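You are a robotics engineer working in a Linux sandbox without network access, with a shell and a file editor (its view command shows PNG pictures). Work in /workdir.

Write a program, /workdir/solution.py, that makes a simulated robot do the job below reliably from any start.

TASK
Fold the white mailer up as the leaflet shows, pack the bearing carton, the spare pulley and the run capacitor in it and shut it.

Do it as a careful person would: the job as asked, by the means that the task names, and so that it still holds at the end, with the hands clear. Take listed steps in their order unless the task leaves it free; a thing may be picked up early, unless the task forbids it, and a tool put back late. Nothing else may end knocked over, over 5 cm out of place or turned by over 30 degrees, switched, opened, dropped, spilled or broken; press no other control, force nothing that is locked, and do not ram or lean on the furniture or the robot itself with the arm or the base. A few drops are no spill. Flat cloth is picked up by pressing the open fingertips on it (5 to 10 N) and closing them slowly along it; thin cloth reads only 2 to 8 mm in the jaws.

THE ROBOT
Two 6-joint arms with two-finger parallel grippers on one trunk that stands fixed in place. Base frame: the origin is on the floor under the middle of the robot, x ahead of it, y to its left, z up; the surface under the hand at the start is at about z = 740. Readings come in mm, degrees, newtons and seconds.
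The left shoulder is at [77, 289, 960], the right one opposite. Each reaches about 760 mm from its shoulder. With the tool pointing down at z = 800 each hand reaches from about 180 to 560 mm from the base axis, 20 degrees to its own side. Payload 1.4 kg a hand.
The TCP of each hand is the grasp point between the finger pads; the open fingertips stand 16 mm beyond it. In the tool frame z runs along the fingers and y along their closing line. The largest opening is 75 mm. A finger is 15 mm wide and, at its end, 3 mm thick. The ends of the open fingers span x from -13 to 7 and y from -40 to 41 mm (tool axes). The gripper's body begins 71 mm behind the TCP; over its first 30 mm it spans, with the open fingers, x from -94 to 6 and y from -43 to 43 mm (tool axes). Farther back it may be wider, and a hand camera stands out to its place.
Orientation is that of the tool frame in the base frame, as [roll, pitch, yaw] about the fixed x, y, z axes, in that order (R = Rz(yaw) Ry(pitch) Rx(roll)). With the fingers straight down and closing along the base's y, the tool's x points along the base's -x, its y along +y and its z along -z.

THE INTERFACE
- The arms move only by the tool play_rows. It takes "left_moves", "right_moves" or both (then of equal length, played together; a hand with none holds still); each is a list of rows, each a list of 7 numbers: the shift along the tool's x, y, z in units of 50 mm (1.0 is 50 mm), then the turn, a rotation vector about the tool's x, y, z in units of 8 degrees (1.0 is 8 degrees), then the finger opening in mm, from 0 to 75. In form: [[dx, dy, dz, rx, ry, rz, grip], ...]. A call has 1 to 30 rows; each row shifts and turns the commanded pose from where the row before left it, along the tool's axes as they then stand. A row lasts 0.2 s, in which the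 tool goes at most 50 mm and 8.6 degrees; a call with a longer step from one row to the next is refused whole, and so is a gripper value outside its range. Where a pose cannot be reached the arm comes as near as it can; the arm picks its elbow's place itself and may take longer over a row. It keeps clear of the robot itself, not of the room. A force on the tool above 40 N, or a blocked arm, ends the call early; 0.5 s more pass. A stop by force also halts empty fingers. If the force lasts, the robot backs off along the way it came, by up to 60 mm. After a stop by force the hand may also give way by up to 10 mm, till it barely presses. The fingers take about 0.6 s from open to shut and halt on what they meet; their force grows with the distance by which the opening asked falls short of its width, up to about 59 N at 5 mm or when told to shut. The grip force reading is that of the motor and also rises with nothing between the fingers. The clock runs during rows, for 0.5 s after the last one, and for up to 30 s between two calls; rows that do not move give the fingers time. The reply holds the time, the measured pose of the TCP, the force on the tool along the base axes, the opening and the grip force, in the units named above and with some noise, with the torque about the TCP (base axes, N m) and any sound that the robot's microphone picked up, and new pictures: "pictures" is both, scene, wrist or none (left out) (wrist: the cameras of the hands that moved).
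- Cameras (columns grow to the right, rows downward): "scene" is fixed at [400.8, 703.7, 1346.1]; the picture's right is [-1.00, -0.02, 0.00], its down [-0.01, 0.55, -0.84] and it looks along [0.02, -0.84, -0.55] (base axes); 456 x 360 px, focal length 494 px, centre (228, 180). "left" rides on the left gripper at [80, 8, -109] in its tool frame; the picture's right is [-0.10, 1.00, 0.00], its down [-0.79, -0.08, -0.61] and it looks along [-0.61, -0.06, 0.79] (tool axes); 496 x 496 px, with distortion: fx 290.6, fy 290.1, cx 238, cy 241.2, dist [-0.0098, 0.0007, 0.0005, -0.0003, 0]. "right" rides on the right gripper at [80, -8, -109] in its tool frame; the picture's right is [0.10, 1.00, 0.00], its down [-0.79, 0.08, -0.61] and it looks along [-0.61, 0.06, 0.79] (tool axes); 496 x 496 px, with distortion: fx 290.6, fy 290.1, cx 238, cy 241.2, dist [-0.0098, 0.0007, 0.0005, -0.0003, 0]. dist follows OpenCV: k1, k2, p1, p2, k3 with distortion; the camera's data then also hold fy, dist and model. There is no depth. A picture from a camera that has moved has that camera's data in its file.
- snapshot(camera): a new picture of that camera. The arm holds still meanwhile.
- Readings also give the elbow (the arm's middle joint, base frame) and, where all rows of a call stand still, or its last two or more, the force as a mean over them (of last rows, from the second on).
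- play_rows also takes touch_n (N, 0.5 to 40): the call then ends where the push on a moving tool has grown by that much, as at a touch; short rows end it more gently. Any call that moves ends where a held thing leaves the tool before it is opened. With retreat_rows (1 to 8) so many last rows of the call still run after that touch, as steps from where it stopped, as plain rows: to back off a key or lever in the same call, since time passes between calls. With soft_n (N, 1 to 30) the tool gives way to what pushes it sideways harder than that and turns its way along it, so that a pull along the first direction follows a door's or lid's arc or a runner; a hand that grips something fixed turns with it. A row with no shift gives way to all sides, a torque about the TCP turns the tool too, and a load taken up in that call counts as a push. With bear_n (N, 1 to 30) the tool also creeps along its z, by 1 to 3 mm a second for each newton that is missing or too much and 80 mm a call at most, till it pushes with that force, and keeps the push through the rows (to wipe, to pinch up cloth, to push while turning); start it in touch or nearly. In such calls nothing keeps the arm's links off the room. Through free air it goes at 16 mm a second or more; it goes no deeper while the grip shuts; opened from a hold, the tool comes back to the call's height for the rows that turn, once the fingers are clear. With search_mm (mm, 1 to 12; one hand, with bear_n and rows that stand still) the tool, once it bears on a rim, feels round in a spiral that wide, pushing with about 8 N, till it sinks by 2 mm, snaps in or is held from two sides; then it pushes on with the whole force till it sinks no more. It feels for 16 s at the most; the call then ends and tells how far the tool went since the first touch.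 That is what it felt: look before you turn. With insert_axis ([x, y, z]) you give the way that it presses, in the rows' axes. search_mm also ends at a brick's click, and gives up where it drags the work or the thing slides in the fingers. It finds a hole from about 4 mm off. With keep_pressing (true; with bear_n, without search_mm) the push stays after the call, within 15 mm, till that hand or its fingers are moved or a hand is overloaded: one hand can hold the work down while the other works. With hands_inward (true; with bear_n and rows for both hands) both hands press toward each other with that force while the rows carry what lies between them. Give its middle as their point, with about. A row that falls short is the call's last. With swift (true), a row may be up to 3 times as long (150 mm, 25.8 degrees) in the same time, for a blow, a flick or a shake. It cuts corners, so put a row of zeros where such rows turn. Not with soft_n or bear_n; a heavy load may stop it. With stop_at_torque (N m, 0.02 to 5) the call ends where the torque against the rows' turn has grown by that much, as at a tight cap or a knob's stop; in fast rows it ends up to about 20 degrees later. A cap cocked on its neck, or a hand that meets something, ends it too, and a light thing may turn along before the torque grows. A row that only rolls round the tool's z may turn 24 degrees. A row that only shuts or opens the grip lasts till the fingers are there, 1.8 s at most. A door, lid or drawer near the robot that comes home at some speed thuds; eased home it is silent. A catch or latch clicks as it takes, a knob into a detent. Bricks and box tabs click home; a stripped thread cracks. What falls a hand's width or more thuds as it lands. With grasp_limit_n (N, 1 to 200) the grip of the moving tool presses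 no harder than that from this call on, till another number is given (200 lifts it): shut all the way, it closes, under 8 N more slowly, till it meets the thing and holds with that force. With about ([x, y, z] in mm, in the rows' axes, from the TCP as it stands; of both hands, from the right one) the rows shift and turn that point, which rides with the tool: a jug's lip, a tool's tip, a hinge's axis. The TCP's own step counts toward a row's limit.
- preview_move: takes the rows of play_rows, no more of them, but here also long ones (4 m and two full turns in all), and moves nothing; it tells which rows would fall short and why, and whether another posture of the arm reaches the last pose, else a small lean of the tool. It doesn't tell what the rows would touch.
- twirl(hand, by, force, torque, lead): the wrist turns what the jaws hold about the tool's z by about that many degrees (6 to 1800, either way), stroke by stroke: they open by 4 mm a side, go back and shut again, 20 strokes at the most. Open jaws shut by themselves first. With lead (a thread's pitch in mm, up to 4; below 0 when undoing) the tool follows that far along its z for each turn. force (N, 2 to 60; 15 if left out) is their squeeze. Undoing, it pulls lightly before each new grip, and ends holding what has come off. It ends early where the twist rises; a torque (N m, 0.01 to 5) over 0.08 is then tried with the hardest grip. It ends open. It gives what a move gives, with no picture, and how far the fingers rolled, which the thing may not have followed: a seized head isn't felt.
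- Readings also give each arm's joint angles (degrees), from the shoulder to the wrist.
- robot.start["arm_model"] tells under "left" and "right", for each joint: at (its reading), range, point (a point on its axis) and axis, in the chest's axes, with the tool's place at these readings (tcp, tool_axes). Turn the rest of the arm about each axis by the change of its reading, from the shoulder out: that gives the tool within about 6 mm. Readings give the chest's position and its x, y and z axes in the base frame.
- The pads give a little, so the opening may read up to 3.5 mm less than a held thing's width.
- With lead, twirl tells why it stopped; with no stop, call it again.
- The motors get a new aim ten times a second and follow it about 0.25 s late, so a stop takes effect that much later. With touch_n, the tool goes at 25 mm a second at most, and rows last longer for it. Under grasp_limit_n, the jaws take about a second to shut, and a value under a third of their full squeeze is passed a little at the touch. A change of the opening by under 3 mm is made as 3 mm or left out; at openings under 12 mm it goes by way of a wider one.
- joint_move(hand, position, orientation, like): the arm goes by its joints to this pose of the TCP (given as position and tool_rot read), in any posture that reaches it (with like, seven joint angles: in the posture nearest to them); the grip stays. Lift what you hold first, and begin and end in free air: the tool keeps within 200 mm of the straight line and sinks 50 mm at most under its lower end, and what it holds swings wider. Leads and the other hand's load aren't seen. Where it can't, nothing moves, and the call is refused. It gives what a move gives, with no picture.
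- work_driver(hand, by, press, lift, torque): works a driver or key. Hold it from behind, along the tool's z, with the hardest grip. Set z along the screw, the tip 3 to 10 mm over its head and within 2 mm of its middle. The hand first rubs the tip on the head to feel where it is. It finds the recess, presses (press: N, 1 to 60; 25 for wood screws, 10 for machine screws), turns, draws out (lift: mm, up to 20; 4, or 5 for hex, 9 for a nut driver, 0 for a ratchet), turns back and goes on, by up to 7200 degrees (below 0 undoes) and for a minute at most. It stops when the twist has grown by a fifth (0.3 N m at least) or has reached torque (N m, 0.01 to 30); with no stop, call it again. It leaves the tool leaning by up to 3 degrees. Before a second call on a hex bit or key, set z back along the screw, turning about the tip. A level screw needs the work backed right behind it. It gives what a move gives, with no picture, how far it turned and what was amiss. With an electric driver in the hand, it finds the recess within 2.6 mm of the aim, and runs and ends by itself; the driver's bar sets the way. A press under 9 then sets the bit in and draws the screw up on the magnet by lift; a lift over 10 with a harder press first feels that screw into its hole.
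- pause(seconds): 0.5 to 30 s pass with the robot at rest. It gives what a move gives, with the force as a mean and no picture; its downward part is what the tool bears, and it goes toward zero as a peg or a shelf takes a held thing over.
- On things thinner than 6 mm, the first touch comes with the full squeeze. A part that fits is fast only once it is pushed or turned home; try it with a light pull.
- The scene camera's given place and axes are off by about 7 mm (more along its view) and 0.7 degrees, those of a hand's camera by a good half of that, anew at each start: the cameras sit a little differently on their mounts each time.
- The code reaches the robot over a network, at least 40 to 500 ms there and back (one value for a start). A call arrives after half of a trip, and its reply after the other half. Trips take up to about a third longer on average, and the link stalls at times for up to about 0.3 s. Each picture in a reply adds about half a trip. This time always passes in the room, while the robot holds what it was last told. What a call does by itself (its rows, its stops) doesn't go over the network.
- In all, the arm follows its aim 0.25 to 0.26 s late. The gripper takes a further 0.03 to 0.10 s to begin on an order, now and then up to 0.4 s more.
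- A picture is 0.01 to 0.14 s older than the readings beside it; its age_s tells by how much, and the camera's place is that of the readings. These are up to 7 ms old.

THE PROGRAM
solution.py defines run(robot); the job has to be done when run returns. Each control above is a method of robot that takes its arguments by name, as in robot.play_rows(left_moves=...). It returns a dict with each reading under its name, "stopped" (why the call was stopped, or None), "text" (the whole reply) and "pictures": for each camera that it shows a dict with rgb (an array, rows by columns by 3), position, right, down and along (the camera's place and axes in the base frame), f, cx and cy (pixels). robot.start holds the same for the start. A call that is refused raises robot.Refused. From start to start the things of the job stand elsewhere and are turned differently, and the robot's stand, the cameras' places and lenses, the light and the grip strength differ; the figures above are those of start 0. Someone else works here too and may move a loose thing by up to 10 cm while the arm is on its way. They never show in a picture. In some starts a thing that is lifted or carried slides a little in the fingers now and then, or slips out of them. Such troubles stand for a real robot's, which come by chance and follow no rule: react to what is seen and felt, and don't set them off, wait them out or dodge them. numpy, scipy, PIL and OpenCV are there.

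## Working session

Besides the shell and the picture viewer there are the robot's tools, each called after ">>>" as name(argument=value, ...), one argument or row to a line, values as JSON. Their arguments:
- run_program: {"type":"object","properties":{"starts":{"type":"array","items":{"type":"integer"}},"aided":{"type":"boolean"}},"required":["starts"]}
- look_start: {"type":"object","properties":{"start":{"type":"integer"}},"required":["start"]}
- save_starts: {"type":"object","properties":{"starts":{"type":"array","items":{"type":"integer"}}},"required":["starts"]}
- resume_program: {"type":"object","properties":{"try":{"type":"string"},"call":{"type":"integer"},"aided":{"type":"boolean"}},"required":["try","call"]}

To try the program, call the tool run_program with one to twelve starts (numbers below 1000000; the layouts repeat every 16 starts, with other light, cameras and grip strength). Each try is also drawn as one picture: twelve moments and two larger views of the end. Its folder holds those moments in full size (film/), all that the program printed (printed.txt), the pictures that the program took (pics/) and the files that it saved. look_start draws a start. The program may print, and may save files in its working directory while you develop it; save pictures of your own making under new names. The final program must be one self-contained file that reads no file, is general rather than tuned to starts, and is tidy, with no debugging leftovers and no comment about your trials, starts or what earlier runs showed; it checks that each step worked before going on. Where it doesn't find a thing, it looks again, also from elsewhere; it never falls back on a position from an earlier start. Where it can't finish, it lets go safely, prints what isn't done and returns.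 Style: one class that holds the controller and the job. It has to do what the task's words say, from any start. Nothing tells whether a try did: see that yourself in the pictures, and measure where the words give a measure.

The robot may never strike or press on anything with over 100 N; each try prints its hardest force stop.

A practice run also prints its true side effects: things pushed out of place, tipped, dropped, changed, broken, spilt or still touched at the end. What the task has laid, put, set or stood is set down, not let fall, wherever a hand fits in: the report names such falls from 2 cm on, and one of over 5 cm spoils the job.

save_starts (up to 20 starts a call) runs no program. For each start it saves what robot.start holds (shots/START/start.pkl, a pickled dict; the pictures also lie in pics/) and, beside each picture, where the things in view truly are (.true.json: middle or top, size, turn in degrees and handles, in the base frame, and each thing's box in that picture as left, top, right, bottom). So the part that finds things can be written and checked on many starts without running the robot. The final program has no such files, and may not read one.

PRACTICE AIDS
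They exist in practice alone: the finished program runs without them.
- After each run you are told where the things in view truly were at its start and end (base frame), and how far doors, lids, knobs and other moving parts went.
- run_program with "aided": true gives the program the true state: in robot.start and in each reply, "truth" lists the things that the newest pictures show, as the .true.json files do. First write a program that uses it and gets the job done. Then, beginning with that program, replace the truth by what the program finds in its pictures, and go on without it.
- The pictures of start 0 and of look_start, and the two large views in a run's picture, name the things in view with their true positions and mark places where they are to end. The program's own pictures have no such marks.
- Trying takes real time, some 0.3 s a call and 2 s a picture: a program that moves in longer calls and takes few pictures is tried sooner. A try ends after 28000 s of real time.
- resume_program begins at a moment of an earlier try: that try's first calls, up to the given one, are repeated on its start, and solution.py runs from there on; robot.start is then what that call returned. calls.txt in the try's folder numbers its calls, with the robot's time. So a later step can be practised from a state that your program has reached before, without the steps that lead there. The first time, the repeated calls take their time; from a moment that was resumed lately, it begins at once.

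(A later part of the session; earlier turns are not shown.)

```bash
cd /workdir; cat p/ctl.py
```

```text
class Stuck(Exception):
    """A step could not be done."""


class MailerJob:
    """The controller of both arms and the job that they do."""

    def __init__(self, robot):
        self.robot = robot
        self.reply = robot.start
        self.random = np.random.default_rng(0)
        self.error = {hand: ERROR_MEAN.copy() for hand in HANDS}
        self.command = {hand: self.read_pose(hand) for hand in HANDS}
        self.key = {hand: self.here(hand, OPEN) for hand in HANDS}
        self.squeezing = dict.fromkeys(HANDS, False)
        self.clicks = 0
        self.shape = dict(FLAT)
        self.blocks = {}

    # ------------------------------------------------------------ readings

    def read_pose(self, hand):
        R = Rotation.from_euler('xyz', self.reply[f'{hand}_tool_rot'], degrees=True).as_matrix()
        return np.array(self.reply[f'{hand}_position'], float), R

    def read_joints(self, hand):
        return joints(hand, *self.read_pose(hand))[0]

    def here(self, hand, grip=None):
        """Where the hand truly is, as a waypoint."""
        p, R = true_pose(hand, self.read_joints(hand), self.error[hand])
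        return Key(p, R, self.key[hand].grip if grip is None else grip, ZERO, TIP, {})

    def gap(self, hand):
        return self.reply[f'{hand}_finger_gap']

    def shaped(self, change):
        return {**self.shape, **change}

    def on(self, panel, point, change={}):
        """A point of a panel, given as in the flat blank, in the base frame."""
        R, t = frame(self.shaped(change), panel)
        return R @ point + t

    # ------------------------------------------------------------ moving

    def aim(self, hand, key):
        """The joint angles to command for a waypoint, and the degrees of room that the joints have left."""
        q, stretch = reading_for(hand, key.p, key.R, self.error[hand])
        if key.force.any():
            q = q + give(hand, q, key.force, key.at)
        return q, min((q - JOINT_LOW).min(), (JOINT_HIGH - q).min(), stretch / 2, (q[2] + 68) / 2)

    def rows(self, hand, path):
        """Rows for play_rows along a path, and the waypoint that each one heads for."""
        rows, heads = [], []
        p, R = self.command[hand]
        for i, key in enumerate(path):
            goal = chain(hand, self.aim(hand, key)[0])
            w = turn_of(R.T @ goal.R)
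            count = int(np.ceil(max(1, np.linalg.norm(goal.p - p) / 48, np.linalg.norm(w) / 8.4)))
            shift, w = (goal.p - p) / count, w / count
            grip = 0 if self.squeezing[hand] else np.clip(key.grip, 0, OPEN)
            for _ in range(count):
                rows.append([float(v) for v in (*(R.T @ shift / 50), *(w / 8), grip)])
                p, R = p + shift, R @ turn(w)
                heads.append((i, p, R))
        return rows, heads

    def call(self, control, **arguments):
        try:
            self.reply = getattr(self.robot, control)(**arguments)
        except self.robot.Refused as refusal:
            raise Stuck(f'{control} was refused: {refusal}') from None
        self.clicks += sum(heard.count('click') for heard in re.findall('heard:.*', self.reply['text']))

    def anchor(self, hand):
        """Give the arm an aim that is known exactly: the pose that it has."""
        self.command[hand] = self.read_pose(hand)
        self.key[hand] = self.here(hand)
        try:
            self.call('joint_move', hand=hand, position=self.reply[f'{hand}_position'],
                      orientation=self.reply[f'{hand}_tool_rot'], like=self.reply[f'{hand}_joint angles'])
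        except Stuck:
            pass

    def recover(self, hand):
        """A stop makes both arms drop their aims; take them up again, and let the other hand push as before."""
        other, key = OTHER[hand], self.key[OTHER[hand]]
        self.anchor(hand)
        self.command[other] = self.read_pose(other)
        if key.force.any():
            rows, heads = self.rows(other, between([self.here(other), key], 8))
            self.call('play_rows', **{f'{other}_moves': rows[:30]})
            self.command[other] = self.read_pose(other) if self.reply['stopped'] else heads[:30][-1][1:]

    def play(self, hand, path, **options):
        """Follow a path.  Returns False where a force or the arm's reach ended it early."""
        rows, heads = self.rows(hand, path)
        for first in range(0, len(rows), 30):
            part = heads[first:first + 30]
            self.call('play_rows', **{f'{hand}_moves': rows[first:first + 30]}, **options)
            self.key[hand], self.command[hand] = path[part[-1][0]], part[-1][1:]
            text = self.reply['text']
            if self.reply['stopped'] or 'out of reach' in text:
                self.recover(hand)
                slipped = re.search(r'row (\d+).*left the tool', text)
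                if not slipped:
                    return False
                return self.play(hand, path[part[min(int(slipped[1]), len(part)) - 1][0]:], **options)
        return True

    def move(self, hand, keys, step=8, hold=0, **options):
        """Go through waypoints in straight lines, and stay for some rows at the last."""
        path = between([self.key[hand], *keys], step)
        return self.play(hand, path + path[-1:] * hold, **options)

    def squeeze(self, hand, force):
        """Shut the jaws and keep them squeezing; returns the opening at which they halt."""
        self.squeezing[hand] = True
        self.play(hand, [self.key[hand]], grasp_limit_n=force)
        self.play(hand, [self.key[hand]] * 2)
        self.key[hand] = self.key[hand]._replace(grip=self.gap(hand))
        return self.gap(hand)

    def let_go(self, hand, keys, **options):
        """Stop squeezing, and go through waypoints."""
        self.squeezing[hand] = False
        return self.move(hand, keys, **options)

    # ------------------------------------------------------------ planning

    def clearance(self, hand, key, touch=()):
        """The least gap between the arm and anything that it is not meant to touch."""
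        balls = arm_balls(hand, key.p, key.R, key.grip)
        if self.squeezing[hand] and key.grip > 30:
            balls = np.vstack([balls, (*key.p + 10 * key.R[:, 2], 34)])
        points, radii = balls[:, :3], balls[:, 3]
        card = panel_gaps(self.shaped(key.change), points) - radii
        table = points[:, 2] - radii - TABLE
        touch = (*touch, *key.touch)
        for name in set(touch) - set(self.blocks):
            (table if name == 'table' else card[INDEX[name]])[:FINGERS] = 99
        gaps = [card.min(), table.min(), (block_gaps(points, (60, 0, 875), np.eye(3), (120, 410, 22)) - radii).min() - 8]
        gaps += [(block_gaps(points, *block) - radii).min() for name, block in self.blocks.items() if name not in touch]
        other = self.key[OTHER[hand]]
        other = arm_balls(OTHER[hand], other.p, other.R, other.grip)
        gaps.append((np.linalg.norm(points[:, None] - other[:, :3], axis=2) - radii[:, None] - other[:, 3]).min() - 25)
        return min(gaps)

    def trouble(self, hand, keys, touch):
        """How far waypoints fall short of a comfortable reach and clearance, and the worst of both."""
        rooms = np.array([self.aim(hand, key)[1] for key in keys])
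        gaps = np.array([self.clearance(hand, key, touch) for key in keys])
        cost = np.sum(np.maximum(7 - rooms, 0) ** 2) + np.sum(np.maximum(12 - gaps, 0) ** 2) / 4
        return cost + 8 * np.sum(np.maximum(2 - rooms, 0) ** 2 + np.maximum(2 - gaps, 0) ** 2), min(rooms.min(), gaps.min() + 4)

    def plan(self, hand, make, ranges, touch=(), flips=(1, -1), tries=90):
        """Choose the free values of a move.

        `make(flip, *values)` gives its waypoints; each range is (lowest, liked best, highest).
        Returns the cost, the room that is left and the arguments for `make`.
        """
        low, liked, high = np.array(ranges, float).T

        def judge(flip, values):
            cost, room = self.trouble(hand, make(flip, *values), touch)
            return cost + 30 * np.sum(((values - liked) / (high - low + 1e-9)) ** 2), room, (flip, *values)

        found = [judge(flip, liked) for flip in flips]
        if min(found)[0] > 1:
            found += [judge(flip, self.random.uniform(low, high)) for flip in flips for _ in range(tries // 5)]
            best = min(found)
            for spread in np.geomspace(0.3, 0.02, tries):
                flip, *values = best[2]
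                step = self.random.normal(0, spread, len(low)) * (high - low) * (self.random.random(len(low)) < 0.7)
                best = min(best, judge(flip, np.clip(values + step, low, high)))
            found.append(best)
        return min(found)

    def choose(self, hand, what, make, ranges, touch=(), **options):
        """The arguments of the best move; raises Stuck where there is none."""
        cost, room, values = self.plan(hand, make, ranges, touch, **options)
        if room < 0:
            cost, room, values = min((cost, room, values), self.plan(hand, make, ranges, touch, **{**options, 'tries': 300}))
        if room < 0:
            raise Stuck(f'the {hand} hand finds no way to {what}')
        return values

    def route(self, hand, goal):
        """A path through free air to a waypoint, by the joints."""
        def key_of(q):
            return goal._replace(force=ZERO, change={}, touch=(), **dict(zip('pR', true_pose(hand, q, self.error[hand]))))

        def line(a, b, step):
            count = int(np.abs((b - a) * (1.3, 1.3, 1, .7, .6, .4)).max() / step) + 1
            return [a + (b - a) * t for t in np.arange(1, count + 1) / count]

        ends = [self.aim(hand, key._replace(force=ZERO))[0] for key in (self.key[hand], goal)]
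        tight = [self.clearance(hand, key_of(q)) - 2 for q in ends]

        def free(a, b):
            for q in line(a, b, 2.5):
                need = min(15, *(gap + np.abs(q - end).max() * 0.7 for gap, end in zip(tight, ends)))
                if self.clearance(hand, key_of(q)) < need:
                    return False
            return True

        trees = [[(ends[0],)], [(ends[1],)]]
        nodes = ends if free(*ends) else None
        for attempt in range(600):
            if nodes is not None:
                break
            grown, far = trees[attempt % 2], trees[1 - attempt % 2]
            branch = grown[self.random.integers(len(grown))]
            step = self.random.normal(0, 1, 6) * (12, 12, 12, 18, 18, 25) + (0, -8, -4, 4, 0, 0) + (far[0][0] - branch[-1]) * 0.2
            q = np.clip(branch[-1] + step, JOINT_LOW + (60, 30, 12, 4, 4, 4), JOINT_HIGH - (60, 4, 4, 4, 4, 4))
            if free(branch[-1], q):
                grown.append((*branch, q))
                near = min(far, key=lambda other: np.abs(other[-1] - q).sum())
                if free(q, near[-1]):
                    nodes = [*grown[-1], *near[::-1]][::1 - 2 * (attempt % 2)]
        if nodes is None:
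            raise Stuck(f'the {hand} hand finds no free way')
        path, i = [], 0
        while i < len(nodes) - 1:
            j = next(j for j in range(len(nodes) - 1, i, -1) if j == i + 1 or free(nodes[i], nodes[j]))
            path += [key_of(q) for q in line(nodes[i], nodes[j], 3.5)]
            i = j
        return path

    def travel(self, hand, goal):
        if not self.play(hand, self.route(hand, goal)):
            raise Stuck(f'the {hand} arm was stopped on its way')
```

```bash
cd /workdir; cat p/job.py
```

```text
    # ------------------------------------------------------------ folding a flap that lies on the table

    def pinch_key(self, flap, flip, spot, pitch, r, z, roll, grip, press=0.0, share=0.0):
        """The jaws astride a crease: the inner fingertip r beyond it and z over the table, rolled inward.

        That finger presses the parent panel down; the outer one bears a share of the force.
        """
        panel = PANELS[flap]
        R, t = frame(self.shape, 'floor')
        out = R @ panel.out
        crease = R @ (panel.hinge + spot * np.abs(cross(panel.out, UP))) + t - UP * CARD / 2
        tool = turn(cross(out, UP) * roll) @ axes(-UP, flip * out) @ turn(EY * pitch)
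        tip = np.array([-3 - 7 * np.clip(pitch / 5, -1, 1), -flip * (grip / 2 + 3 * np.clip(roll / 10, 0, 1)), 16])
        key = key_at(crease + out * r + UP * z, tool, grip, -UP * press, tip)
        return key._replace(at=tip * (1, 1 - 2 * share, 1))

    def prise(self, hand, key, length, angle):
        """Pinch a low flap's edge against the anchored finger and roll the hand, which bends it up."""
        edge, height = length * cos(angle) + 1.5 * sin(angle), length * sin(angle)
        anchor, start, top = OPEN - edge - 4.5, np.interp(angle, (5, 15), (-2.3, 2)), 20 if angle < 3 else 48
        self.travel(hand, key(-anchor, height + 25, start, OPEN))
        self.move(hand, [key(-anchor, 4, start, OPEN), key(-anchor, 3, start, OPEN, 20, 0.125 * (angle < 7))], hold=1)
        gap = self.squeeze(hand, 14)
        if gap > edge - 8:
            anchor, rise = max(gap - edge, 0), height - gap * sin(start)
            gaps = np.arange(5, gap + 0.1, 0.5)

            def rolled(a):
                reach = np.hypot(gaps * cos(a) - rise * sin(a) - anchor, gaps * sin(a) + rise * cos(a))
                return key(-anchor, 3, a, gaps[np.abs(reach - length).argmin()], 20)

            self.move(hand, [rolled(a) for a in (*np.linspace(start, top, 7)[1:], top, *np.linspace(top, min(top, 25), 4))])
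            start = 20
        self.let_go(hand, [key(-anchor, 3, start, OPEN, 20), key(-anchor, 6, start / 2, OPEN), key(-anchor, 70, 5, OPEN)])

    def close_over(self, hand, key, length, angle, goal):
        """With one finger anchored, draw a raised flap up and over with the other."""
        anchor, top = min(OPEN - length * cos(angle) - 1.5 * sin(angle) - 4, length + 3), 48
        goal = min(goal, 90 + top + np.degrees(np.arcsin(min(1, (anchor * cos(top) - 3) / length))) if anchor > 25 else 128)
        self.travel(hand, key(-anchor, length * sin(angle) + 22, 2, OPEN))
        self.move(hand, [key(-anchor, 4, 2, OPEN), key(-anchor, 3, 2, OPEN, 20)], hold=1)
        keys = []
        for a in np.linspace(angle, goal, 14)[1:]:
            roll = np.clip(a - max(angle, 45), 2, top)
            b = a - roll
            beyond = length * cos(b) + 1.5 * sin(b) if b < 90 else (1.5 + anchor * sin(roll) * cos(b)) / sin(b)
            keys.append(key(-anchor, 3, roll, min(OPEN, anchor * cos(roll) + beyond + 1.5 * sin(roll)), 20))
        self.move(hand, keys, hold=2, grasp_limit_n=20)
        self.move(hand, [key(-anchor, 3, top - 10, max(45, keys[-1].grip), 20), key(-anchor, 3, 10, OPEN, 20),
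                         key(-anchor, 6, 2, OPEN), key(-anchor, length + 25, 2, OPEN)])

    def fold_lying(self, hand, flap, spots, rest):
        """Overbend a flap whose parent lies on the table until it stays at an angle."""
        panel = PANELS[flap]
        length = ((panel.outline - panel.hinge[:2]) @ panel.out[:2]).max()

        def make(flip, spot, pitch):
            return [self.pinch_key(flap, flip, spot, pitch, *pose)
                    for pose in ((-10, 3, -2, OPEN, 20), (-15, 3, 48, 55, 20), (-55, 3, 2, OPEN, 20), (-55, 3, 48, 12, 20))]

        for _ in range(12):
            angle = self.shape[flap]
            if angle > rest - 5:
                return
            values = self.choose(hand, f'fold the {flap}', make, [spots, (-25, 0, 25)], ('table', *PANELS))

            def key(*pose):
                return self.pinch_key(flap, *values, *pose)

            if angle < 27:
                self.prise(hand, key, length, max(angle, 0))
            else:
                self.close_over(hand, key, length, angle, (rest + 8.3) / 0.59 + 3)
            self.observe(hand)
        raise Stuck(f'the {flap} does not stay up')

    # ------------------------------------------------------------ holding the card by its faces

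    def grip_key(self, panel, point, come, flip, grip, change={}, force=ZERO):
        """The fingertips on both faces of a panel; `come` is the side that they come from, as an angle in the blank."""
        R, t = frame(self.shaped(change), panel)
        return key_at(R @ (*point, 0) + t, axes(-R @ (cos(come), sin(come), 0), flip * R[:, 2]), grip, force, TIP, change)

    def take(self, hand, key, thickness, opening=48):
        """Shut the jaws on a panel; tells whether they hold it."""
        key = key._replace(grip=opening, force=ZERO)
        self.travel(hand, backed(key, 55))
        self.move(hand, [key], hold=1)
        if max(0.8, thickness - 4) < self.squeeze(hand, 200) < thickness + 3:
            return True
        self.leave(hand, opening)
        return False

    def leave(self, hand, opening=40):
        """Let a panel go and draw the hand back."""
        key = self.key[hand]._replace(grip=opening, force=ZERO)
        self.let_go(hand, [self.key[hand]._replace(force=ZERO), key, key, backed(key, 55)], step=15)

    def raise_front(self, hand, goal):
        """Take the prised-up front wall and overbend it."""
        rest = self.shape['front']

        def make(flip, spot, slant, depth, ahead):
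            keys = [self.grip_key('front', (spot, depth - 121.6), slant - 90, flip, 3, {'front': a}, -UP * push)
                    for a, push in np.linspace((rest + ahead, 1), (goal, 3), 8)]
            aside = keys[0].R[:, 1] * flip * max(0, 63 * sin(ahead) - 27)
            astride = keys[0]._replace(p=keys[0].p - aside, grip=OPEN, force=ZERO, change={})
            return [backed(astride, 50), astride, *keys]

        first, astride, *keys = make(*self.choose(hand, 'raise the front wall', make,
                                                  [(-60, 0, 60), (-50, 0, 50), (20, 30, 32), (0, 5, 42)], ('front',)))
        self.travel(hand, first)
        self.move(hand, [astride], hold=1)
        self.move(hand, keys[:1], grasp_limit_n=200)
        self.squeeze(hand, 200)
        self.check(hand)
        self.move(hand, keys[1:], hold=2)
        self.check(hand)
        self.move(hand, [key for key in keys[::-1] if key.change['front'] > 78])
        self.leave(hand)
        self.observe(hand)

    def raise_back(self, hand, goal, keep):
        """Turn the back wall up by its folded ear, and keep holding it if asked."""
        s, ear = SIDE[hand], f'{hand} back ear'
        rest, bent = self.shape['back'], self.shape[ear]

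        def grip(flip, slant):
            return ear, (s * (120 - slant / 12), 82 + slant / 6), 90 - s * (90 - slant), flip

        def make(flip, slant, end):
            keys = [self.grip_key(*grip(flip, slant), 3, {'back': a, ear: e}, -UP * push)
                    for a, e, push in np.linspace((rest, bent, 3), (goal, end, 4), 6)]
            return [backed(keys[0], 55)._replace(grip=40), *keys]

        flip, slant, end = self.choose(hand, 'raise the back wall', make, [(-20, 0.8 * rest + 10, 80), (65, 85, 90)], (ear,))
        keys = make(flip, slant, end)
        if not self.take(hand, keys[1], CARD):
            raise Stuck('the back ear was not caught')
        self.check(hand)
        self.move(hand, keys[2:], hold=2)
        self.check(hand)
        if keep:
            self.shape.update(keys[-1].change)
            return
        self.move(hand, [key for key in keys[:0:-1] if key.change['back'] > 0.59 * goal - 12])
        self.shape.update(self.key[hand].change)
        self.leave(hand)
        self.observe(hand)

    def park(self, hand):
        """Take the hand out of the way, to its own side."""
        self.travel(hand, key_at(SHOULDER[hand] + (230, -40 * SIDE[hand], -40), axes(-UP, EY), self.key[hand].grip))

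    def hold_front(self, hand):
        """Take hold of the front wall on the hand's own side, to keep the mailer still for the other."""
        s = SIDE[hand]

        def grip(flip, spot, slant):
            return 'front', (s * spot, -97), s * slant - 90, flip

        def make(*values):
            first = self.grip_key(*grip(*values), 48)
            return [backed(first, 55), first, self.grip_key(*grip(*values), 3, {'front': 86}, -UP * 8)]

        values = self.choose(hand, 'hold the front wall', make, [(20, 55, 65), (-10, 25, 50)], ('front',))
        if not self.take(hand, make(*values)[1], CARD):
            raise Stuck('the front wall was not caught')
        self.check(hand)
        self.move(hand, make(*values)[2:], hold=1)
        self.shape['front'] = 86

    def carried(self, key, change, force=ZERO):
        """A waypoint moved along with the floor panel."""
        (R0, t0), (R1, t1) = frame(self.shape, 'floor'), frame(self.shaped(change), 'floor')
        return key._replace(p=R1 @ R0.T @ (key.p - t0) + t1, R=R1 @ R0.T @ key.R, force=force, change=change)

    def steady(self, hand, tilt=0.0, press=8.0):
        """With the hand that holds the mailer, press it down, level or tilted."""
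        self.move(hand, [self.carried(self.key[hand], {'tilt': tilt}, -UP * press)], hold=1)
        self.shape['tilt'] = tilt

    def shift_box(self, hand, place):
        """Slide the mailer to another place by its front wall."""
        start = np.array([self.shape[name] for name in ('x', 'y', 'yaw')])
        places = [dict(zip(('x', 'y', 'yaw'), p), front=self.shape['front'] + 2) for p in np.linspace(start, place, 5)]

        def make(flip, spot, slant):
            keys = [self.grip_key('front', (spot, -97), slant - 90, flip, 3, change) for change in places]
            return [backed(keys[0], 55)._replace(grip=40), *keys]

        keys = make(*self.choose(hand, 'slide the mailer', make, [(-60, 0, 60), (-45, 0, 45)], ('front',)))
        if not self.take(hand, keys[1], CARD):
            raise Stuck('the front wall was not caught')
        self.move(hand, keys[2:], step=10, hold=2)
        self.shape.update(places[-1])
        self.leave(hand)
        self.observe(hand)

    # ------------------------------------------------------------ ears, wings and side walls

    def fold_round(self, hand, flap, heights, leans=(-20, 10, 70), reach=150):
        """Sweep a standing flap round with one finger and squeeze it flat against its parent."""
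        panel = PANELS[flap]
        R, t = frame(self.shape, panel.parent)
        out, inward = R @ panel.out, R[:, 2]
        up = R[:, 1] * np.sign(heights[1])

        def make(flip, height, lean, nod):
            hinge = R @ (panel.hinge + EY * height) + t
            tool = axes(inward * sin(nod) - (up * cos(lean) + out * sin(lean)) * cos(nod), flip * inward)

            def key(angle, radius, grip, push):
                force = (inward * cos(angle) - out * sin(angle)) * push
                return key_at(hinge + (out * cos(angle) + inward * sin(angle)) * radius, tool, grip, force,
                              TIP + EY * flip * grip / 2, {flap: max(self.shape[flap], angle + 10)})

            start = min(self.shape[flap], 70) - 42
            keys = [key(a, 40, OPEN, np.clip(a / 80, 0, 1.3)) for a in np.linspace(start, 118, 7)]
            shut, wide = key(reach, 36, 36 * sin(reach) + 6, 0)._replace(touch=(panel.parent,)), key(125, 42, OPEN, 0)
            return [backed(keys[0], 50), *keys, shut, wide, backed(wide, 60)._replace(change={flap: 95})]

        values = self.choose(hand, f'fold the {flap}', make, [heights, leans, (-25, 0, 25)], (flap,))
        first, *keys, wide, last = make(*values)
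        self.travel(hand, first)
        self.move(hand, keys, hold=3, grasp_limit_n=200)
        self.check(hand)
        self.move(hand, [wide, last])
        self.observe(hand)

    def roll_side(self, hand):
        """Get a finger under a side flap, push it up and over the ears, and squeeze its tabs home."""
        s, holder = SIDE[hand], OTHER[hand]
        outer, top, inner = (f'{hand} {part}' for part in ('outer', 'top', 'inner'))
        floor, centre = frame(self.shape, 'floor')
        ears = {f'{hand} front ear': 90, f'{hand} back ear': 90}

        def make(flip, spot, low_lean, low_pitch, pitch):
            def key(point, lean, nod, grip, change, force=ZERO):
                tool = axes(floor @ (-s * sin(lean) * cos(nod), sin(nod), -cos(lean) * cos(nod)),
                            floor @ (flip * s * cos(lean), 0, -flip * sin(lean)))
                return key_at(point, tool, grip, force, TIP - EY * flip * (grip / 2 + 1.5), change)

            def bent(wall, bend):
                return {outer: wall, top: bend / 2, inner: bend / 2, **ears}

            keys = [key(floor @ (s * x, spot, z) + centre, low_lean, low_pitch, 0, {'tilt': s * 8})
                    for x, z in ((255, 25), (238, 8), (204, 8))]
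            for wall, bend, push in ((25, 10, 0.5), (50, 20, 1), (85, 20, 2)):
                R, t = frame(self.shaped(bent(wall, bend)), inner)
                keys.append(key(R @ (s * 203, spot, -3) + t, low_lean, low_pitch, 0, bent(wall, bend), R[:, 2] * push))
            for x, z, low, bend, push in ((66, 88, 38, 35, 3), (52, 72, 34, 80, 3), (64, 62, 34, 95, 6), (52, 52, 32, 110, 4),
                                          (62, 36, 30, 140, 4), (71, 25, 25, 160, 3)):
                lean = np.degrees(np.arctan2(z - low, 95 - x))
                keys.append(key(floor @ (s * x, spot, z) + centre, lean, pitch + (low_pitch - pitch) * lean / 60,
                                np.hypot(z - low, 95 - x) - 1.5, bent(90, bend), -UP * push - floor[:, 0] * s * 2 * (lean > 0)))
            return keys + [key(floor @ (s * x, spot, z) + centre, 0, pitch, grip, bent(90, 180), -UP * push)
                           for x, z, grip, push in ((83.5, 25, 10, 2), (83.5, 25, 10, 10), (72, 25, 34, 0), (60, 90, 60, 0))]

        values = self.choose(hand, f'roll the {hand} wall', make, [(-20, 0, 20), (40, 52, 65), (-10, 20, 50), (0, 28, 50)],
                             (outer, top, inner, 'table', *ears))
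        *keys, shut, pressed, wide, above = make(*values)
        self.travel(hand, keys[0])
        self.steady(holder, s * 8, 3)
        self.move(hand, keys[1:3])
        self.steady(holder)
        self.move(hand, keys[3:6], grasp_limit_n=200)
        self.check(hand, [holder])
        clicks = self.clicks
        for _ in range(3):
            for k in keys[6:]:
                self.move(hand, [k], hold=1, grasp_limit_n=200)
                self.check(hand, [holder])
            for _ in range(2):
                self.move(hand, [shut])
                self.squeeze(hand, 200)
                self.check(hand, [hand])
                self.squeeze(hand, 1)
                self.move(hand, [pressed], hold=4)
                self.check(hand, [hand])
                if self.clicks >= clicks + 2:
                    break
                self.let_go(hand, [shut._replace(grip=18)], hold=1)
            self.let_go(hand, [wide, above], step=15)
            if self.clicks > clicks:
                self.shape.update(shut.change)
                return
            self.move(hand, [above._replace(p=above.p + floor @ (s * 50, 0, 25)),
                             keys[6]._replace(p=keys[6].p + floor @ (s * 55, 0, 0), force=ZERO)], step=15)
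        raise Stuck(f'the tabs of the {hand} wall do not catch')

    def hold_side(self, hand):
        """Take hold of the finished side wall."""
        floor, centre = frame(self.shape, 'floor')

        def make(flip, spot, pitch):
            key = key_at(floor @ (SIDE[hand] * 90, spot, 32) + centre,
                         axes(floor @ (0, sin(pitch), -cos(pitch)), flip * floor[:, 0]), 9, -UP * 8)
            return [backed(key, 55)._replace(grip=48), key]

        touch = [f'{hand} {part}' for part in ('outer', 'top', 'inner', 'front ear', 'back ear')]
        key = make(*self.choose(hand, 'hold the side wall', make, [(-25, -5, 15), (0, 25, 55)], touch))[1]
        if not self.take(hand, key, 3 * CARD + 1):
            raise Stuck('the side wall was not caught')
        self.steady(hand)

    # ------------------------------------------------------------ packing

    def part_key(self, centre, across, pitch, grip):
        """The jaws on both sides of a part that stands at a point, their tips just over what it stands on."""
        tool = axes(-UP, across) @ turn(-EY * pitch)
        corner = centre + cross(UP, across) * (14 - pitch / 3) + UP * (3.5 + 20 * max(0, -sin(pitch)))
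        return key_at(corner, tool, grip, at=TIP + 10 * EX)

    def packing(self, part):
        """How to carry a part to its place in the mailer: the maker of the waypoints and its ranges."""
        half, slot, turns = PARTS[part]

        def make(flip, pitch, back):
            centre, R, _ = self.blocks[part]
            pick = self.part_key(centre - UP * half[2], R @ turn(UP * flip[0]) @ EX, pitch, OPEN)._replace(touch=(part, 'table'))
            floor, middle = frame(self.shape, 'floor')
            put = self.part_key(floor @ (*slot, CARD / 2) + middle, flip[1] * floor[:, 0], pitch + back, 2 * half[0] + 6)
            put = put._replace(touch=('floor', *PARTS), force=-UP * 2)
            return [backed(pick, 40, 45), pick, backed(pick, 0, 90), backed(put, 0, 85), backed(put, 0, 40), put]

        return make, [(-10, 15, 45), (-12, 0, 12)], [(a, s) for a in turns for s in (1, -1)]

    def carry(self, hand, part, keys):
        """Take a part and set it down in the mailer."""
        hover, pick, lifted, over, _, put = keys
        width = 2 * PARTS[part].half[0]
        self.move(hand, [backed(pick, 10, 25), pick], step=12, hold=1)
        if abs(self.squeeze(hand, 30) - width + 1.5) > 4.5:
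            self.let_go(hand, [pick, pick, hover], step=15)
            return
        self.check(hand, [hand])
        self.move(hand, [lifted._replace(grip=width)], step=15)
        del self.blocks[part]
        self.travel(hand, over._replace(grip=width))
        if self.gap(hand) < width - 8:
            self.let_go(hand, [over])
            return
        self.check(hand, [hand])
        self.move(hand, [put], hold=2)
        self.check(hand, [hand])
        self.let_go(hand, [put._replace(force=ZERO)], hold=2)
        self.move(hand, [over], step=12)

    def drag(self, hand, part, goal):
        """Draw a part along the table with the fingertips pressed on its top."""
        centre = self.blocks[part][0]
        shift = np.r_[goal - centre[:2], 0]
        top = centre + UP * PARTS[part].half[2] + unit(shift) * 8

        def make(flip, roll, far, near):
            keys = []
            for t in np.linspace(0, 1, 4):
                ahead = unit((top + shift * t - SHOULDER[hand]) * (1, 1, 0))
                lean = far + (near - far) * t
                tool = axes(ahead * sin(lean) - UP * cos(lean), cross(UP, ahead)) @ turn(UP * roll)
                corner = TIP - EX * 10 * np.clip(tool[2, 0] * 4, -1, 1)
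                keys.append(key_at(top + shift * t + UP, tool, 0, -UP * 7 + unit(shift) * 2 * (t > 0), corner))
            return [backed(keys[0], 20, 40), *keys, backed(keys[-1], 0, 45)]

        keys = make(*self.choose(hand, f'reach the {part}', make, [(-110, 0, 110), (0, 25, 65), (0, 25, 50)], (part,), flips=(1,)))
        self.travel(hand, keys[0])
        self.move(hand, [backed(keys[1]), keys[1]], hold=1)
        self.check(hand, [hand])
        self.move(hand, keys[2:-1], hold=1)
        self.check(hand, [hand])
        self.move(hand, [backed(keys[-2]), keys[-1]], step=15)
        self.observe(hand)

    def pack(self, part):
        make, ranges, flips = self.packing(part)
        (cost, room, values), hand = min((self.plan(hand, make, ranges, flips=flips, tries=40), hand) for hand in HANDS)
        if room < 0:
            return False
        self.travel(hand, make(*values)[0])
        self.observe(hand)
        self.carry(hand, part, make(*values))
        self.observe(hand)
        return True

    # ------------------------------------------------------------ the lid

    def hold_lid(self, hand, bend=0):
        """Take the upright lid by its tuck flap, and bend that forward if asked."""
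        s, lid, tuck = SIDE[hand], self.shape['lid'], self.shape['tuck']

        def make(flip, spot, slant, back):
            steps = np.linspace((lid, tuck), (back, bend), 6) if bend else [(lid, tuck), (0, 0)]
            keys = [self.grip_key('tuck', (s * spot, 268), 90 - s * slant, flip, 3, {'lid': a, 'tuck': b}) for a, b in steps]
            return [backed(keys[0], 55)._replace(grip=48), *keys]

        keys = make(*self.choose(hand, 'hold the lid', make, [(-20, 25, 50), (-30, 20, 90), (0, 3, 10)], ('tuck',)))
        if not self.take(hand, keys[1], CARD):
            raise Stuck('the tuck flap was not caught')
        self.move(hand, keys[2:], hold=2)
        self.check(hand, [hand])
        self.move(hand, [key for key in keys[:0:-1] if key.change['tuck'] >= 0.59 * bend - 15][:None if bend else 1])
        self.shape.update(self.key[hand].change)

    def fork_key(self, flip, spot, nod, lid, tuck, far, push, pinch=False):
        """The front finger on the tuck flap, so far from its crease; the rear finger behind the lid, or pinching it."""
        floor, change = frame(self.shape, 'floor')[0], {'lid': lid, 'tuck': tuck}
        on_tuck = self.on('tuck', (spot, 237 + far, -1.5), change)
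        line = (self.on('lid', (spot, 201, -1.5), change) - on_tuck) @ floor
        lean, grip = (np.degrees(np.arctan2(line[2], line[1])), np.linalg.norm(line)) if pinch else (0, OPEN)
        tool = axes(floor @ (sin(nod), sin(lean) * cos(nod), -cos(lean) * cos(nod)), floor @ (0, cos(lean), sin(lean)) * flip)
        force = -UP if pinch else frame(self.shaped(change), 'tuck')[0][:, 2]
        return key_at(on_tuck, tool, grip, force * push, TIP - (8 * np.clip(nod / 10, -1, 1) * flip, flip * grip / 2, 0), change)

    def press_tuck(self, hand, shut):
        """Push the tuck flap down with a fingertip; if asked, pinch it to the lid, steer it in and press the lid home."""
        lid, tuck = self.shape['lid'], self.shape['tuck']
        give_way = np.clip(72 - tuck, 8, 25)

        def make(flip, spot, nod):
            keys = [self.fork_key(flip, spot, nod, lid + give_way * a, tuck + (110 - tuck) * b, 35 if shut else far, push)
                    for a, b, far, push in ((0, 0, 49, 0.5), (0.5, 0.25, 50, 1.5), (0.85, 0.5, 49, 2.5), (1, 0.75, 46, 3), (1, 1, 43, 3))]
            if shut:
                tool, at = keys[0].R, keys[0].at * (1, -1, 1)
                keys += [self.fork_key(flip, spot, nod, a, b, 35, 3, True)
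                         for a, b in ((max(lid + give_way + 4, 26), 113), (46, 115), (59, 116), (70, 112))]
                keys += [key_at(self.on('lid', (spot, 203, -1.5), {'lid': a}), tool, OPEN, -UP * push, at, {'lid': a, 'tuck': 180 - a})
                         for a, push in ((73, 3), (90, 5), (90, 12))]
            return [backed(keys[0], 0, 30), *keys, *([] if shut else keys[-2:0:-1]), backed(keys[-1 if shut else 0], 0, 80 if shut else 30)]

        first, *keys, last = make(*self.choose(hand, 'fold the tuck flap', make, [(-35, 0, 35), (-45, 0, 45)], ('tuck', 'lid')))
        self.travel(hand, first)
        for k in keys[:None if shut else 5]:
            self.move(hand, [k], hold=1, grasp_limit_n=200)
            self.check(hand, [OTHER[hand]])
        self.move(hand, [last] if shut else [*keys[5:], last])
        self.observe(hand)
```

```bash
cd /workdir; cat p/dev.py p/off.py p/mk.sh w/dry.py w/o.sh w/show.py w/lay.py; cat p/x1.py p/x2.py p/x3.py p/x4.py
```

```text
import pickle, json, traceback
np.set_printoptions(precision=1, suppress=True, linewidth=200)
def things(t):
    if isinstance(t, dict): t = t.get('things', t)
    return {x['name'].replace('white mailer ', ''): x for x in t or []}
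TNAME = {'front': 'front wall', 'back': 'back wall', 'lid': 'lid', 'tuck': 'tuck flap'}
for _s in HANDS:
    TNAME.update({f'{_s} front ear': f'{_s} front ear', f'{_s} back ear': f'{_s} back ear', f'{_s} outer': f'{_s} outer wall', f'{_s} top': f'{_s} wall top', f'{_s} inner': f'{_s} inner wall', f'{_s} wing': f'{_s} lid wing'})
ITEMS = ('bearing carton', 'spare pulley', 'run capacitor')
def short(n): return ''.join(w[0] for w in n.split()) if ' ' in n else n
class Dev(MailerJob):
    SKIP = ('robot', 'reply', 'out', 'log', 'truth')
    def __init__(self, robot):
        self.n = 0; self.out = open('out.txt', 'w', buffering=1); self.log = []; self.ref = None
        super().__init__(robot)
    def say(self, *a): print(*a, file=self.out)
    def keep(self): pickle.dump({k: (v if k != 'key' else {h: tuple(x) for h, x in v.items()}) for k, v in self.__dict__.items() if k not in self.SKIP}, open(f'st{self.n}.pkl', 'wb'))
    def load(self, f):
        self.__dict__.update(pickle.load(open(f, 'rb'))); self.key = {h: Key(*x) for h, x in self.key.items()}; self.shape = {**FLAT, **self.shape}
    def call(self, control, **a):
        self.keep()
        try: super().call(control, **a)
        except Stuck as e: self.say('REFUSED', self.n, e); raise
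        finally: self.n += 1
        txt = [l for l in self.reply['text'].split('\n') if not l.startswith(('left_', 'right_', 'time', 'chest', 'left joints', 'right joints', 'stops so far'))]
        if txt and control != 'snapshot': self.say('TXT', self.n, txt)
    def plan(self, hand, *a, **k):
        r = super().plan(hand, *a, **k); self.say('  plan', hand[0], np.array(r[:2]), r[2][0], np.array(r[2][1:])); return r
    def snap(self, cam):
        self.keep(); r = self.robot.snapshot(camera=cam); self.n += 1
        self.log.append(dict(cam=cam, pic=r['pictures'][cam], read={k: v for k, v in self.reply.items() if k not in ('pictures', 'truth')}, truth=r.get('truth'), n=self.n, error=dict(self.error), ref=self.ref, shape=dict(self.shape)))
        return things(r.get('truth'))
    def local(self, p):
        R, t = frame(self.shaped({'tilt': 0}), 'floor'); return (p - t) @ R + (0, 0, 1.5)
    def check(self, hand, cams=None):
        T = {}
        for cam in cams or (hand, OTHER[hand]): T.update(self.snap(cam))
        k = self.here(hand); g = self.gap(hand); R = frame(self.shaped({'tilt': 0}), 'floor')[0]; m = T.get('white mailer', {})
        self.say('#', self.n, hand[0], 'tips', *[self.local(k.p + k.R @ (TIP + EY * s * g / 2)).round().astype(int) for s in (1, -1)], 'err', ((k.p - self.key[hand].p) @ R).round().astype(int), f"g{g:.0f}/{self.reply[hand + '_grasp_force']:.0f}", m.get('centre'), m.get('yaw'), m.get('tilt'),
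                 ' '.join(f"{short(n)}={T[t]['now']:.0f}" for n, t in TNAME.items() if t in T and abs(T[t]['now']) > 0.9))
        return T
    def observe(self, hand):
        T = self.check(hand, (hand, OTHER[hand], 'scene'))
        for n, t in TNAME.items():
            if t in T: self.shape[n] = T[t]['now']
        R = turn(UP * self.ref[2]); cal = lambda p: R @ np.array(p, float) + (*self.ref[:2], 0)
        A, B = [], []
        for n, t in TNAME.items():
            if t in T:
                Rs, ts = frame({**self.shape, 'x': 0, 'y': 0, 'yaw': 0, 'tilt': 0}, n); P = PANELS[n]
                mid = np.r_[P.hinge[:2] + np.abs(cross(P.out, UP))[:2] * (P.outline.min(0) + P.outline.max(0)) / 2, 0]
                if 'wing' not in n and 'ear' not in n: A.append((Rs @ mid + ts)[:2]); B.append(cal(T[t]['pivot'])[:2])
        if len(A) > 2:
            A, B = np.array(A) @ (1, 1j), np.array(B) @ (1, 1j); r = np.sum((B - B.mean()) * np.conj(A - A.mean())); r /= abs(r); c = B.mean() - r * A.mean()
            self.shape.update(x=c.real, y=c.imag, yaw=np.degrees(np.angle(r)))
        for n in ITEMS:
            if n in T: self.blocks[n] = (cal(T[n]['centre']), turn(UP * (T[n]['yaw'] + self.ref[2])), np.array(T[n]['size']) / 2)
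        self.keep()
    def finish(self):
        self.keep(); self.say('n', self.n); pickle.dump(self.log, open('log.pkl', 'wb'))
    def old(self, f, box0, true0, leaflet):
        st = pickle.load(open(f, 'rb')); self.error = st['X']; self.n = st['n']; self.mount = st['mount']
        d = box0[2] - true0[2]; self.ref = np.r_[np.array(box0[:2]) - turn(UP * d)[:2, :2] @ true0[:2], d]
        self.blocks['leaflet'] = (leaflet[:3] - 25 * turn(UP * leaflet[3])[:, 1], turn(UP * leaflet[3]) @ turn(-EX * 15), np.array([210, 15, 150]))
        for h in HANDS:
            self.key[h] = self.here(h, self.gap(h)); self.anchor(h)
def run(robot):
    c = Dev(robot)
    try: exp(c)
    except Exception: c.say(traceback.format_exc()[-700:])
    c.finish()
import sys,os,time
exec(''.join(open('/workdir/p/'+f).read() for f in('base.py','sight.py','ctl.py','job.py','dev.py') if os.path.exists('/workdir/p/'+f)))
class Off(Dev):
    """runs the planners without a robot: moves are taken as done"""
    def __init__(s,f,quiet=False):
        s.load(f); s.quiet=quiet; s.seen=[]; s.reply={}; s.clicks=0
    def say(s,*a):
        if not s.quiet: print(*a)
    def keep(s): pass
    def play(s,hand,path,**o): s.key[hand]=path[-1]; return True
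    def squeeze(s,hand,f): s.key[hand]=s.key[hand]._replace(grip=48 if f==30 else 3); s.squeezing[hand]=True; s.clicks+=2; return s.key[hand].grip
    def gap(s,hand): return s.key[hand].grip
    def drag(s,hand,part,goal): super().drag(hand,part,goal); c,R,h=s.blocks[part]; s.blocks[part]=(np.r_[goal,c[2]],R,h)
    def carry(s,hand,part,keys): super().carry(hand,part,keys); R,t=frame(s.shape,'floor'); s.blocks[part]=(R@(*PARTS[part].slot,11)+t,R,PARTS[part].half)
    def take(s,*a,**k): super().take(*a,**k); s.key[a[0]]=a[1]; return True
    def check(s,hand,*a): s.seen.append((dict(s.key),s.shaped(s.key[hand].change)))
    def observe(s,hand): s.shape.update(s.key[hand].change); s.check(hand)
    def why(s,hand,keys,touch):
        for k in keys:
            b=arm_balls(hand,k.p,k.R,k.grip); P,r=b[:,:3],b[:,3]; card=panel_gaps(s.shaped(k.change),P)-r; t=P[:,2]-r-TABLE
            for n in (*touch,*k.touch):
                if n=='table' or n in INDEX: (t if n=='table' else card[INDEX[n]])[:FINGERS]=99
            i,j=np.unravel_index(card.argmin(),card.shape); q,room=s.aim(hand,k)
            print(q.round(),f'room {room:.0f} clear {s.clearance(hand,k,touch):.0f} card {card.min():.0f} {list(PANELS)[i]} ball {j-FINGERS} table {t.min():.0f}',{n[:4]:round((block_gaps(P,*B)-r).min()) for n,B in s.blocks.items()})
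    def choose(s,hand,what,make,ranges,touch=(),**o):
        cost,room,v=s.plan(hand,make,ranges,touch,**o); s.rooms=getattr(s,'rooms',[])+[(what,round(room))]
        if room<2 and not s.quiet: print(what); s.why(hand,make(*v),touch)
        return v
def draw(scenes,views=((-60,30),(30,25)),size=330,f='/workdir/w/v.png',scale=0.62):
    ims=[]
    for keys,shape in scenes:
      for az,el in views:
        im=np.full((size,size,3),235,'u1'); az=az+shape['yaw']; d=np.array([cos(el)*cos(az),cos(el)*sin(az),sin(el)]); r=unit(cross(UP,d)); u=cross(d,r); c=np.array([shape['x'],shape['y'],830])
        pr=lambda P:np.c_[(P-c)@r*scale+size/2,-(P-c)@u*scale+size/2]; L=[]
        for n,P in PANELS.items():
            R,t=frame(shape,n); W=np.c_[P.outline,np.zeros(len(P.outline))]@R.T+t; L.append(((W.mean(0)-c)@d-(500 if W[:,2].max()<750 else 0),'p',W,int(170+70*abs(R[:,2]@unit([.3,.5,.8])))))
        for h,k in keys.items():
            for i,b in enumerate(arm_balls(h,k.p,k.R,k.grip)): L.append(((b[:3]-c)@d,'b',b,(200,60,60) if i==FINGERS+11 else (70,70,160) if h=='left' else (60,130,60)))
        for _,t,W,col in sorted(L,key=lambda x:x[0]):
            if t=='p': Q=pr(W).round().astype('i4'); cv2.fillPoly(im,[Q],(col,col,col-25)); cv2.polylines(im,[Q],True,(90,60,20),1)
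            else: q=tuple(pr(W[None,:3])[0].round().astype(int).tolist()); cv2.circle(im,q,max(1,int(W[3]*scale)),col,-1); cv2.circle(im,q,max(1,int(W[3]*scale)),(20,20,20),1)
        ims.append(im)
    k=4
    while len(ims)%k: ims.append(ims[0]*0)
    cv2.imwrite(f,np.vstack([np.hstack(ims[i:i+k]) for i in range(0,len(ims),k)])[...,::-1])
def _lying(s,hand,flap,spots,rest):
    try:
        s.shape[flap]=0; old=s.observe; s.observe=lambda h: s.shape.update({flap:rest}); MailerJob.fold_lying(s,hand,flap,spots,rest)
    finally: del s.observe
Off.fold_lying=_lying
cd /workdir; cat p/base.py p/ctl.py p/job.py p/dev.py "$@" > solution.py; python3 -m py_compile solution.py
exec(open('/workdir/p/off.py').read())
src=open('/workdir/p/'+sys.argv[1]).read(); exec(src)
import re as _re
c=Off(_re.search(r"load\('(.*?)'",src)[1]); exp(c); print(c.rooms)
if len(sys.argv)>2: draw([c.seen[int(i)] for i in sys.argv[2:]])
cat $(ls -d /workdir/runs/* | tail -1)/out.txt | sed 's/  */ /g; s/\[ /[/g' | grep -v "^ plan" | sed "s,\.0,,g" | cut -c1-${1:-220}
import sys,pickle,glob,numpy as np,cv2
from PIL import Image
run=sorted(glob.glob('/workdir/runs/*'))[-1] if sys.argv[1]=='-' else glob.glob(f'/workdir/runs/{sys.argv[1]}*')[0]
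L=pickle.load(open(run+'/log.pkl','rb')); sel=[int(a) for a in sys.argv[2:]]
ims=[]
for l in L:
    if sel and l['n'] not in sel: continue
    im=l['pic']['rgb']; im=im[::-1,::-1] if l['cam']!='scene' else im
    im=cv2.resize(np.ascontiguousarray(im[100:] if l['cam']!='scene' else im),(496,396)); cv2.putText(im,f"{l['n']}{l['cam'][0]}",(5,20),0,0.7,(255,255,0),2); ims.append(im)
k=min(len(ims),3 if len(ims)!=4 else 2)
while len(ims)%k: ims.append(ims[0]*0)
Image.fromarray(np.vstack([np.hstack(ims[i:i+k]) for i in range(0,len(ims),k)])).save('/workdir/w/v.png')
exec(open('/workdir/p/off.py').read())
import glob
def truth(k):
    T={}
    for f in glob.glob(f'/workdir/shots/{k}/**/*.true.json',recursive=True): T.update(things(json.load(open(f))))
    return T
def start(k): return pickle.load(open(f'/workdir/shots/{k}/start.pkl','rb'))
def exp(c):
    st=pickle.load(open('/workdir/runs/004_start0/st35.pkl','rb'))
    c.old('/workdir/runs/004_start0/st35.pkl',st['box'],[374,-138,-129.],[583,-465,883,-135]); c.observe('right'); c.say(c.shape['x'],c.shape['y'],c.shape['yaw'],st['box'])
    c.fold_lying('right','front',(-60,-40,-20),82)
    c.fold_lying('right','left back ear',(78,85,92),85)
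    c.raise_back('right','left',False)
def exp(c):
    c.load('/workdir/runs/044_start0/st533.pkl')
    c.press_tuck('right',True)
    c.park('right'); c.observe('right')
def exp(c):
    c.load('/workdir/runs/036_start0/st352.pkl'); h='left'; s=-1
    k=c.key[h]
    for f in (8,4,2,1):
        c.squeeze(h,f); c.check(h,[h])
    c.move(h,[k._replace(force=-UP*8)],hold=3); c.check(h,[h])
    c.squeeze(h,6); c.check(h,[h])
    c.move(h,[k._replace(force=-UP*15)],hold=3); c.check(h,[h])
def exp(c):
    rng=np.random.default_rng(1); D=[]
    def goto(h,q):
        ch=chain(h,q); c.call('joint_move',hand=h,position=list(map(float,ch.p)),orientation=list(map(float,Rotation.from_matrix(ch.R).as_euler('xyz',degrees=True)))); c.command[h]=(ch.p,ch.R)
    def prev(h,q0,q1,n=28):
        p,R=c.command[h]; rows=[]; Q=[]
        for t in np.arange(1,n+1)/n:
            q=q0+(q1-q0)*t; g=chain(h,q); w=turn_of(R.T@g.R); rows.append([float(v) for v in (*(R.T@(g.p-p)/50),*(w/8),75)]); p,R=g.p,g.R; Q.append(q)
        r=c.robot.preview_move(**{h+'_moves':rows}); return r['text'],Q
    c.say(prev('right',c.read_joints('right'),c.read_joints('left')+(50,0,0,0,0,0))[0])
    for k in range(5):
        pl=np.array([rng.uniform(340,420),rng.uniform(-30,80),rng.uniform(900,960)]); Rl=turn(UP*rng.uniform(-40,10))@turn(-EY*rng.uniform(0,45))@turn(EX*rng.uniform(-40,0))@axes(-UP,EY)@turn(UP*rng.uniform(-90,90))
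        try:
            goto('right',joints('right',np.array([330,-330,950.]),axes(-UP,EY))[0]); goto('left',joints('left',pl,Rl)[0])
        except Stuck: continue
        q0=joints('right',*c.command['right'])[0]; ql=joints('left',*c.command['left'])[0]; n=0
        while n<45:
            body=k==4
            p=pl+rng.normal(0,50,3)+(0,-30,0) if not body else np.array([rng.uniform(120,330),rng.uniform(-420,-100),rng.uniform(750,900)])
            R=turn(UP*rng.uniform(-10,50))@turn(-EY*rng.uniform(-15,60))@turn(EX*rng.uniform(-20,55))@axes(-UP,EY)@turn(UP*rng.uniform(-110,110))
            q1,st=joints('right',p,R)
            if st<5 or (q1<JOINT_LOW+2).any() or (q1>JOINT_HIGH-2).any(): continue
            n+=1; txt,Q=prev('right',q0,q1); m=re.search(r'row (\d+): ([^;]*)',txt)
            if m and int(m[1])>1:
                i=int(m[1])-1; D.append((m[2],ql,Q[i-1],Q[i]))
            elif not m: D.append(('free',ql,Q[-1],None))
    pickle.dump(D,open('D.pkl','wb'))
    import collections; c.say(collections.Counter(d[0] for d in D))
```

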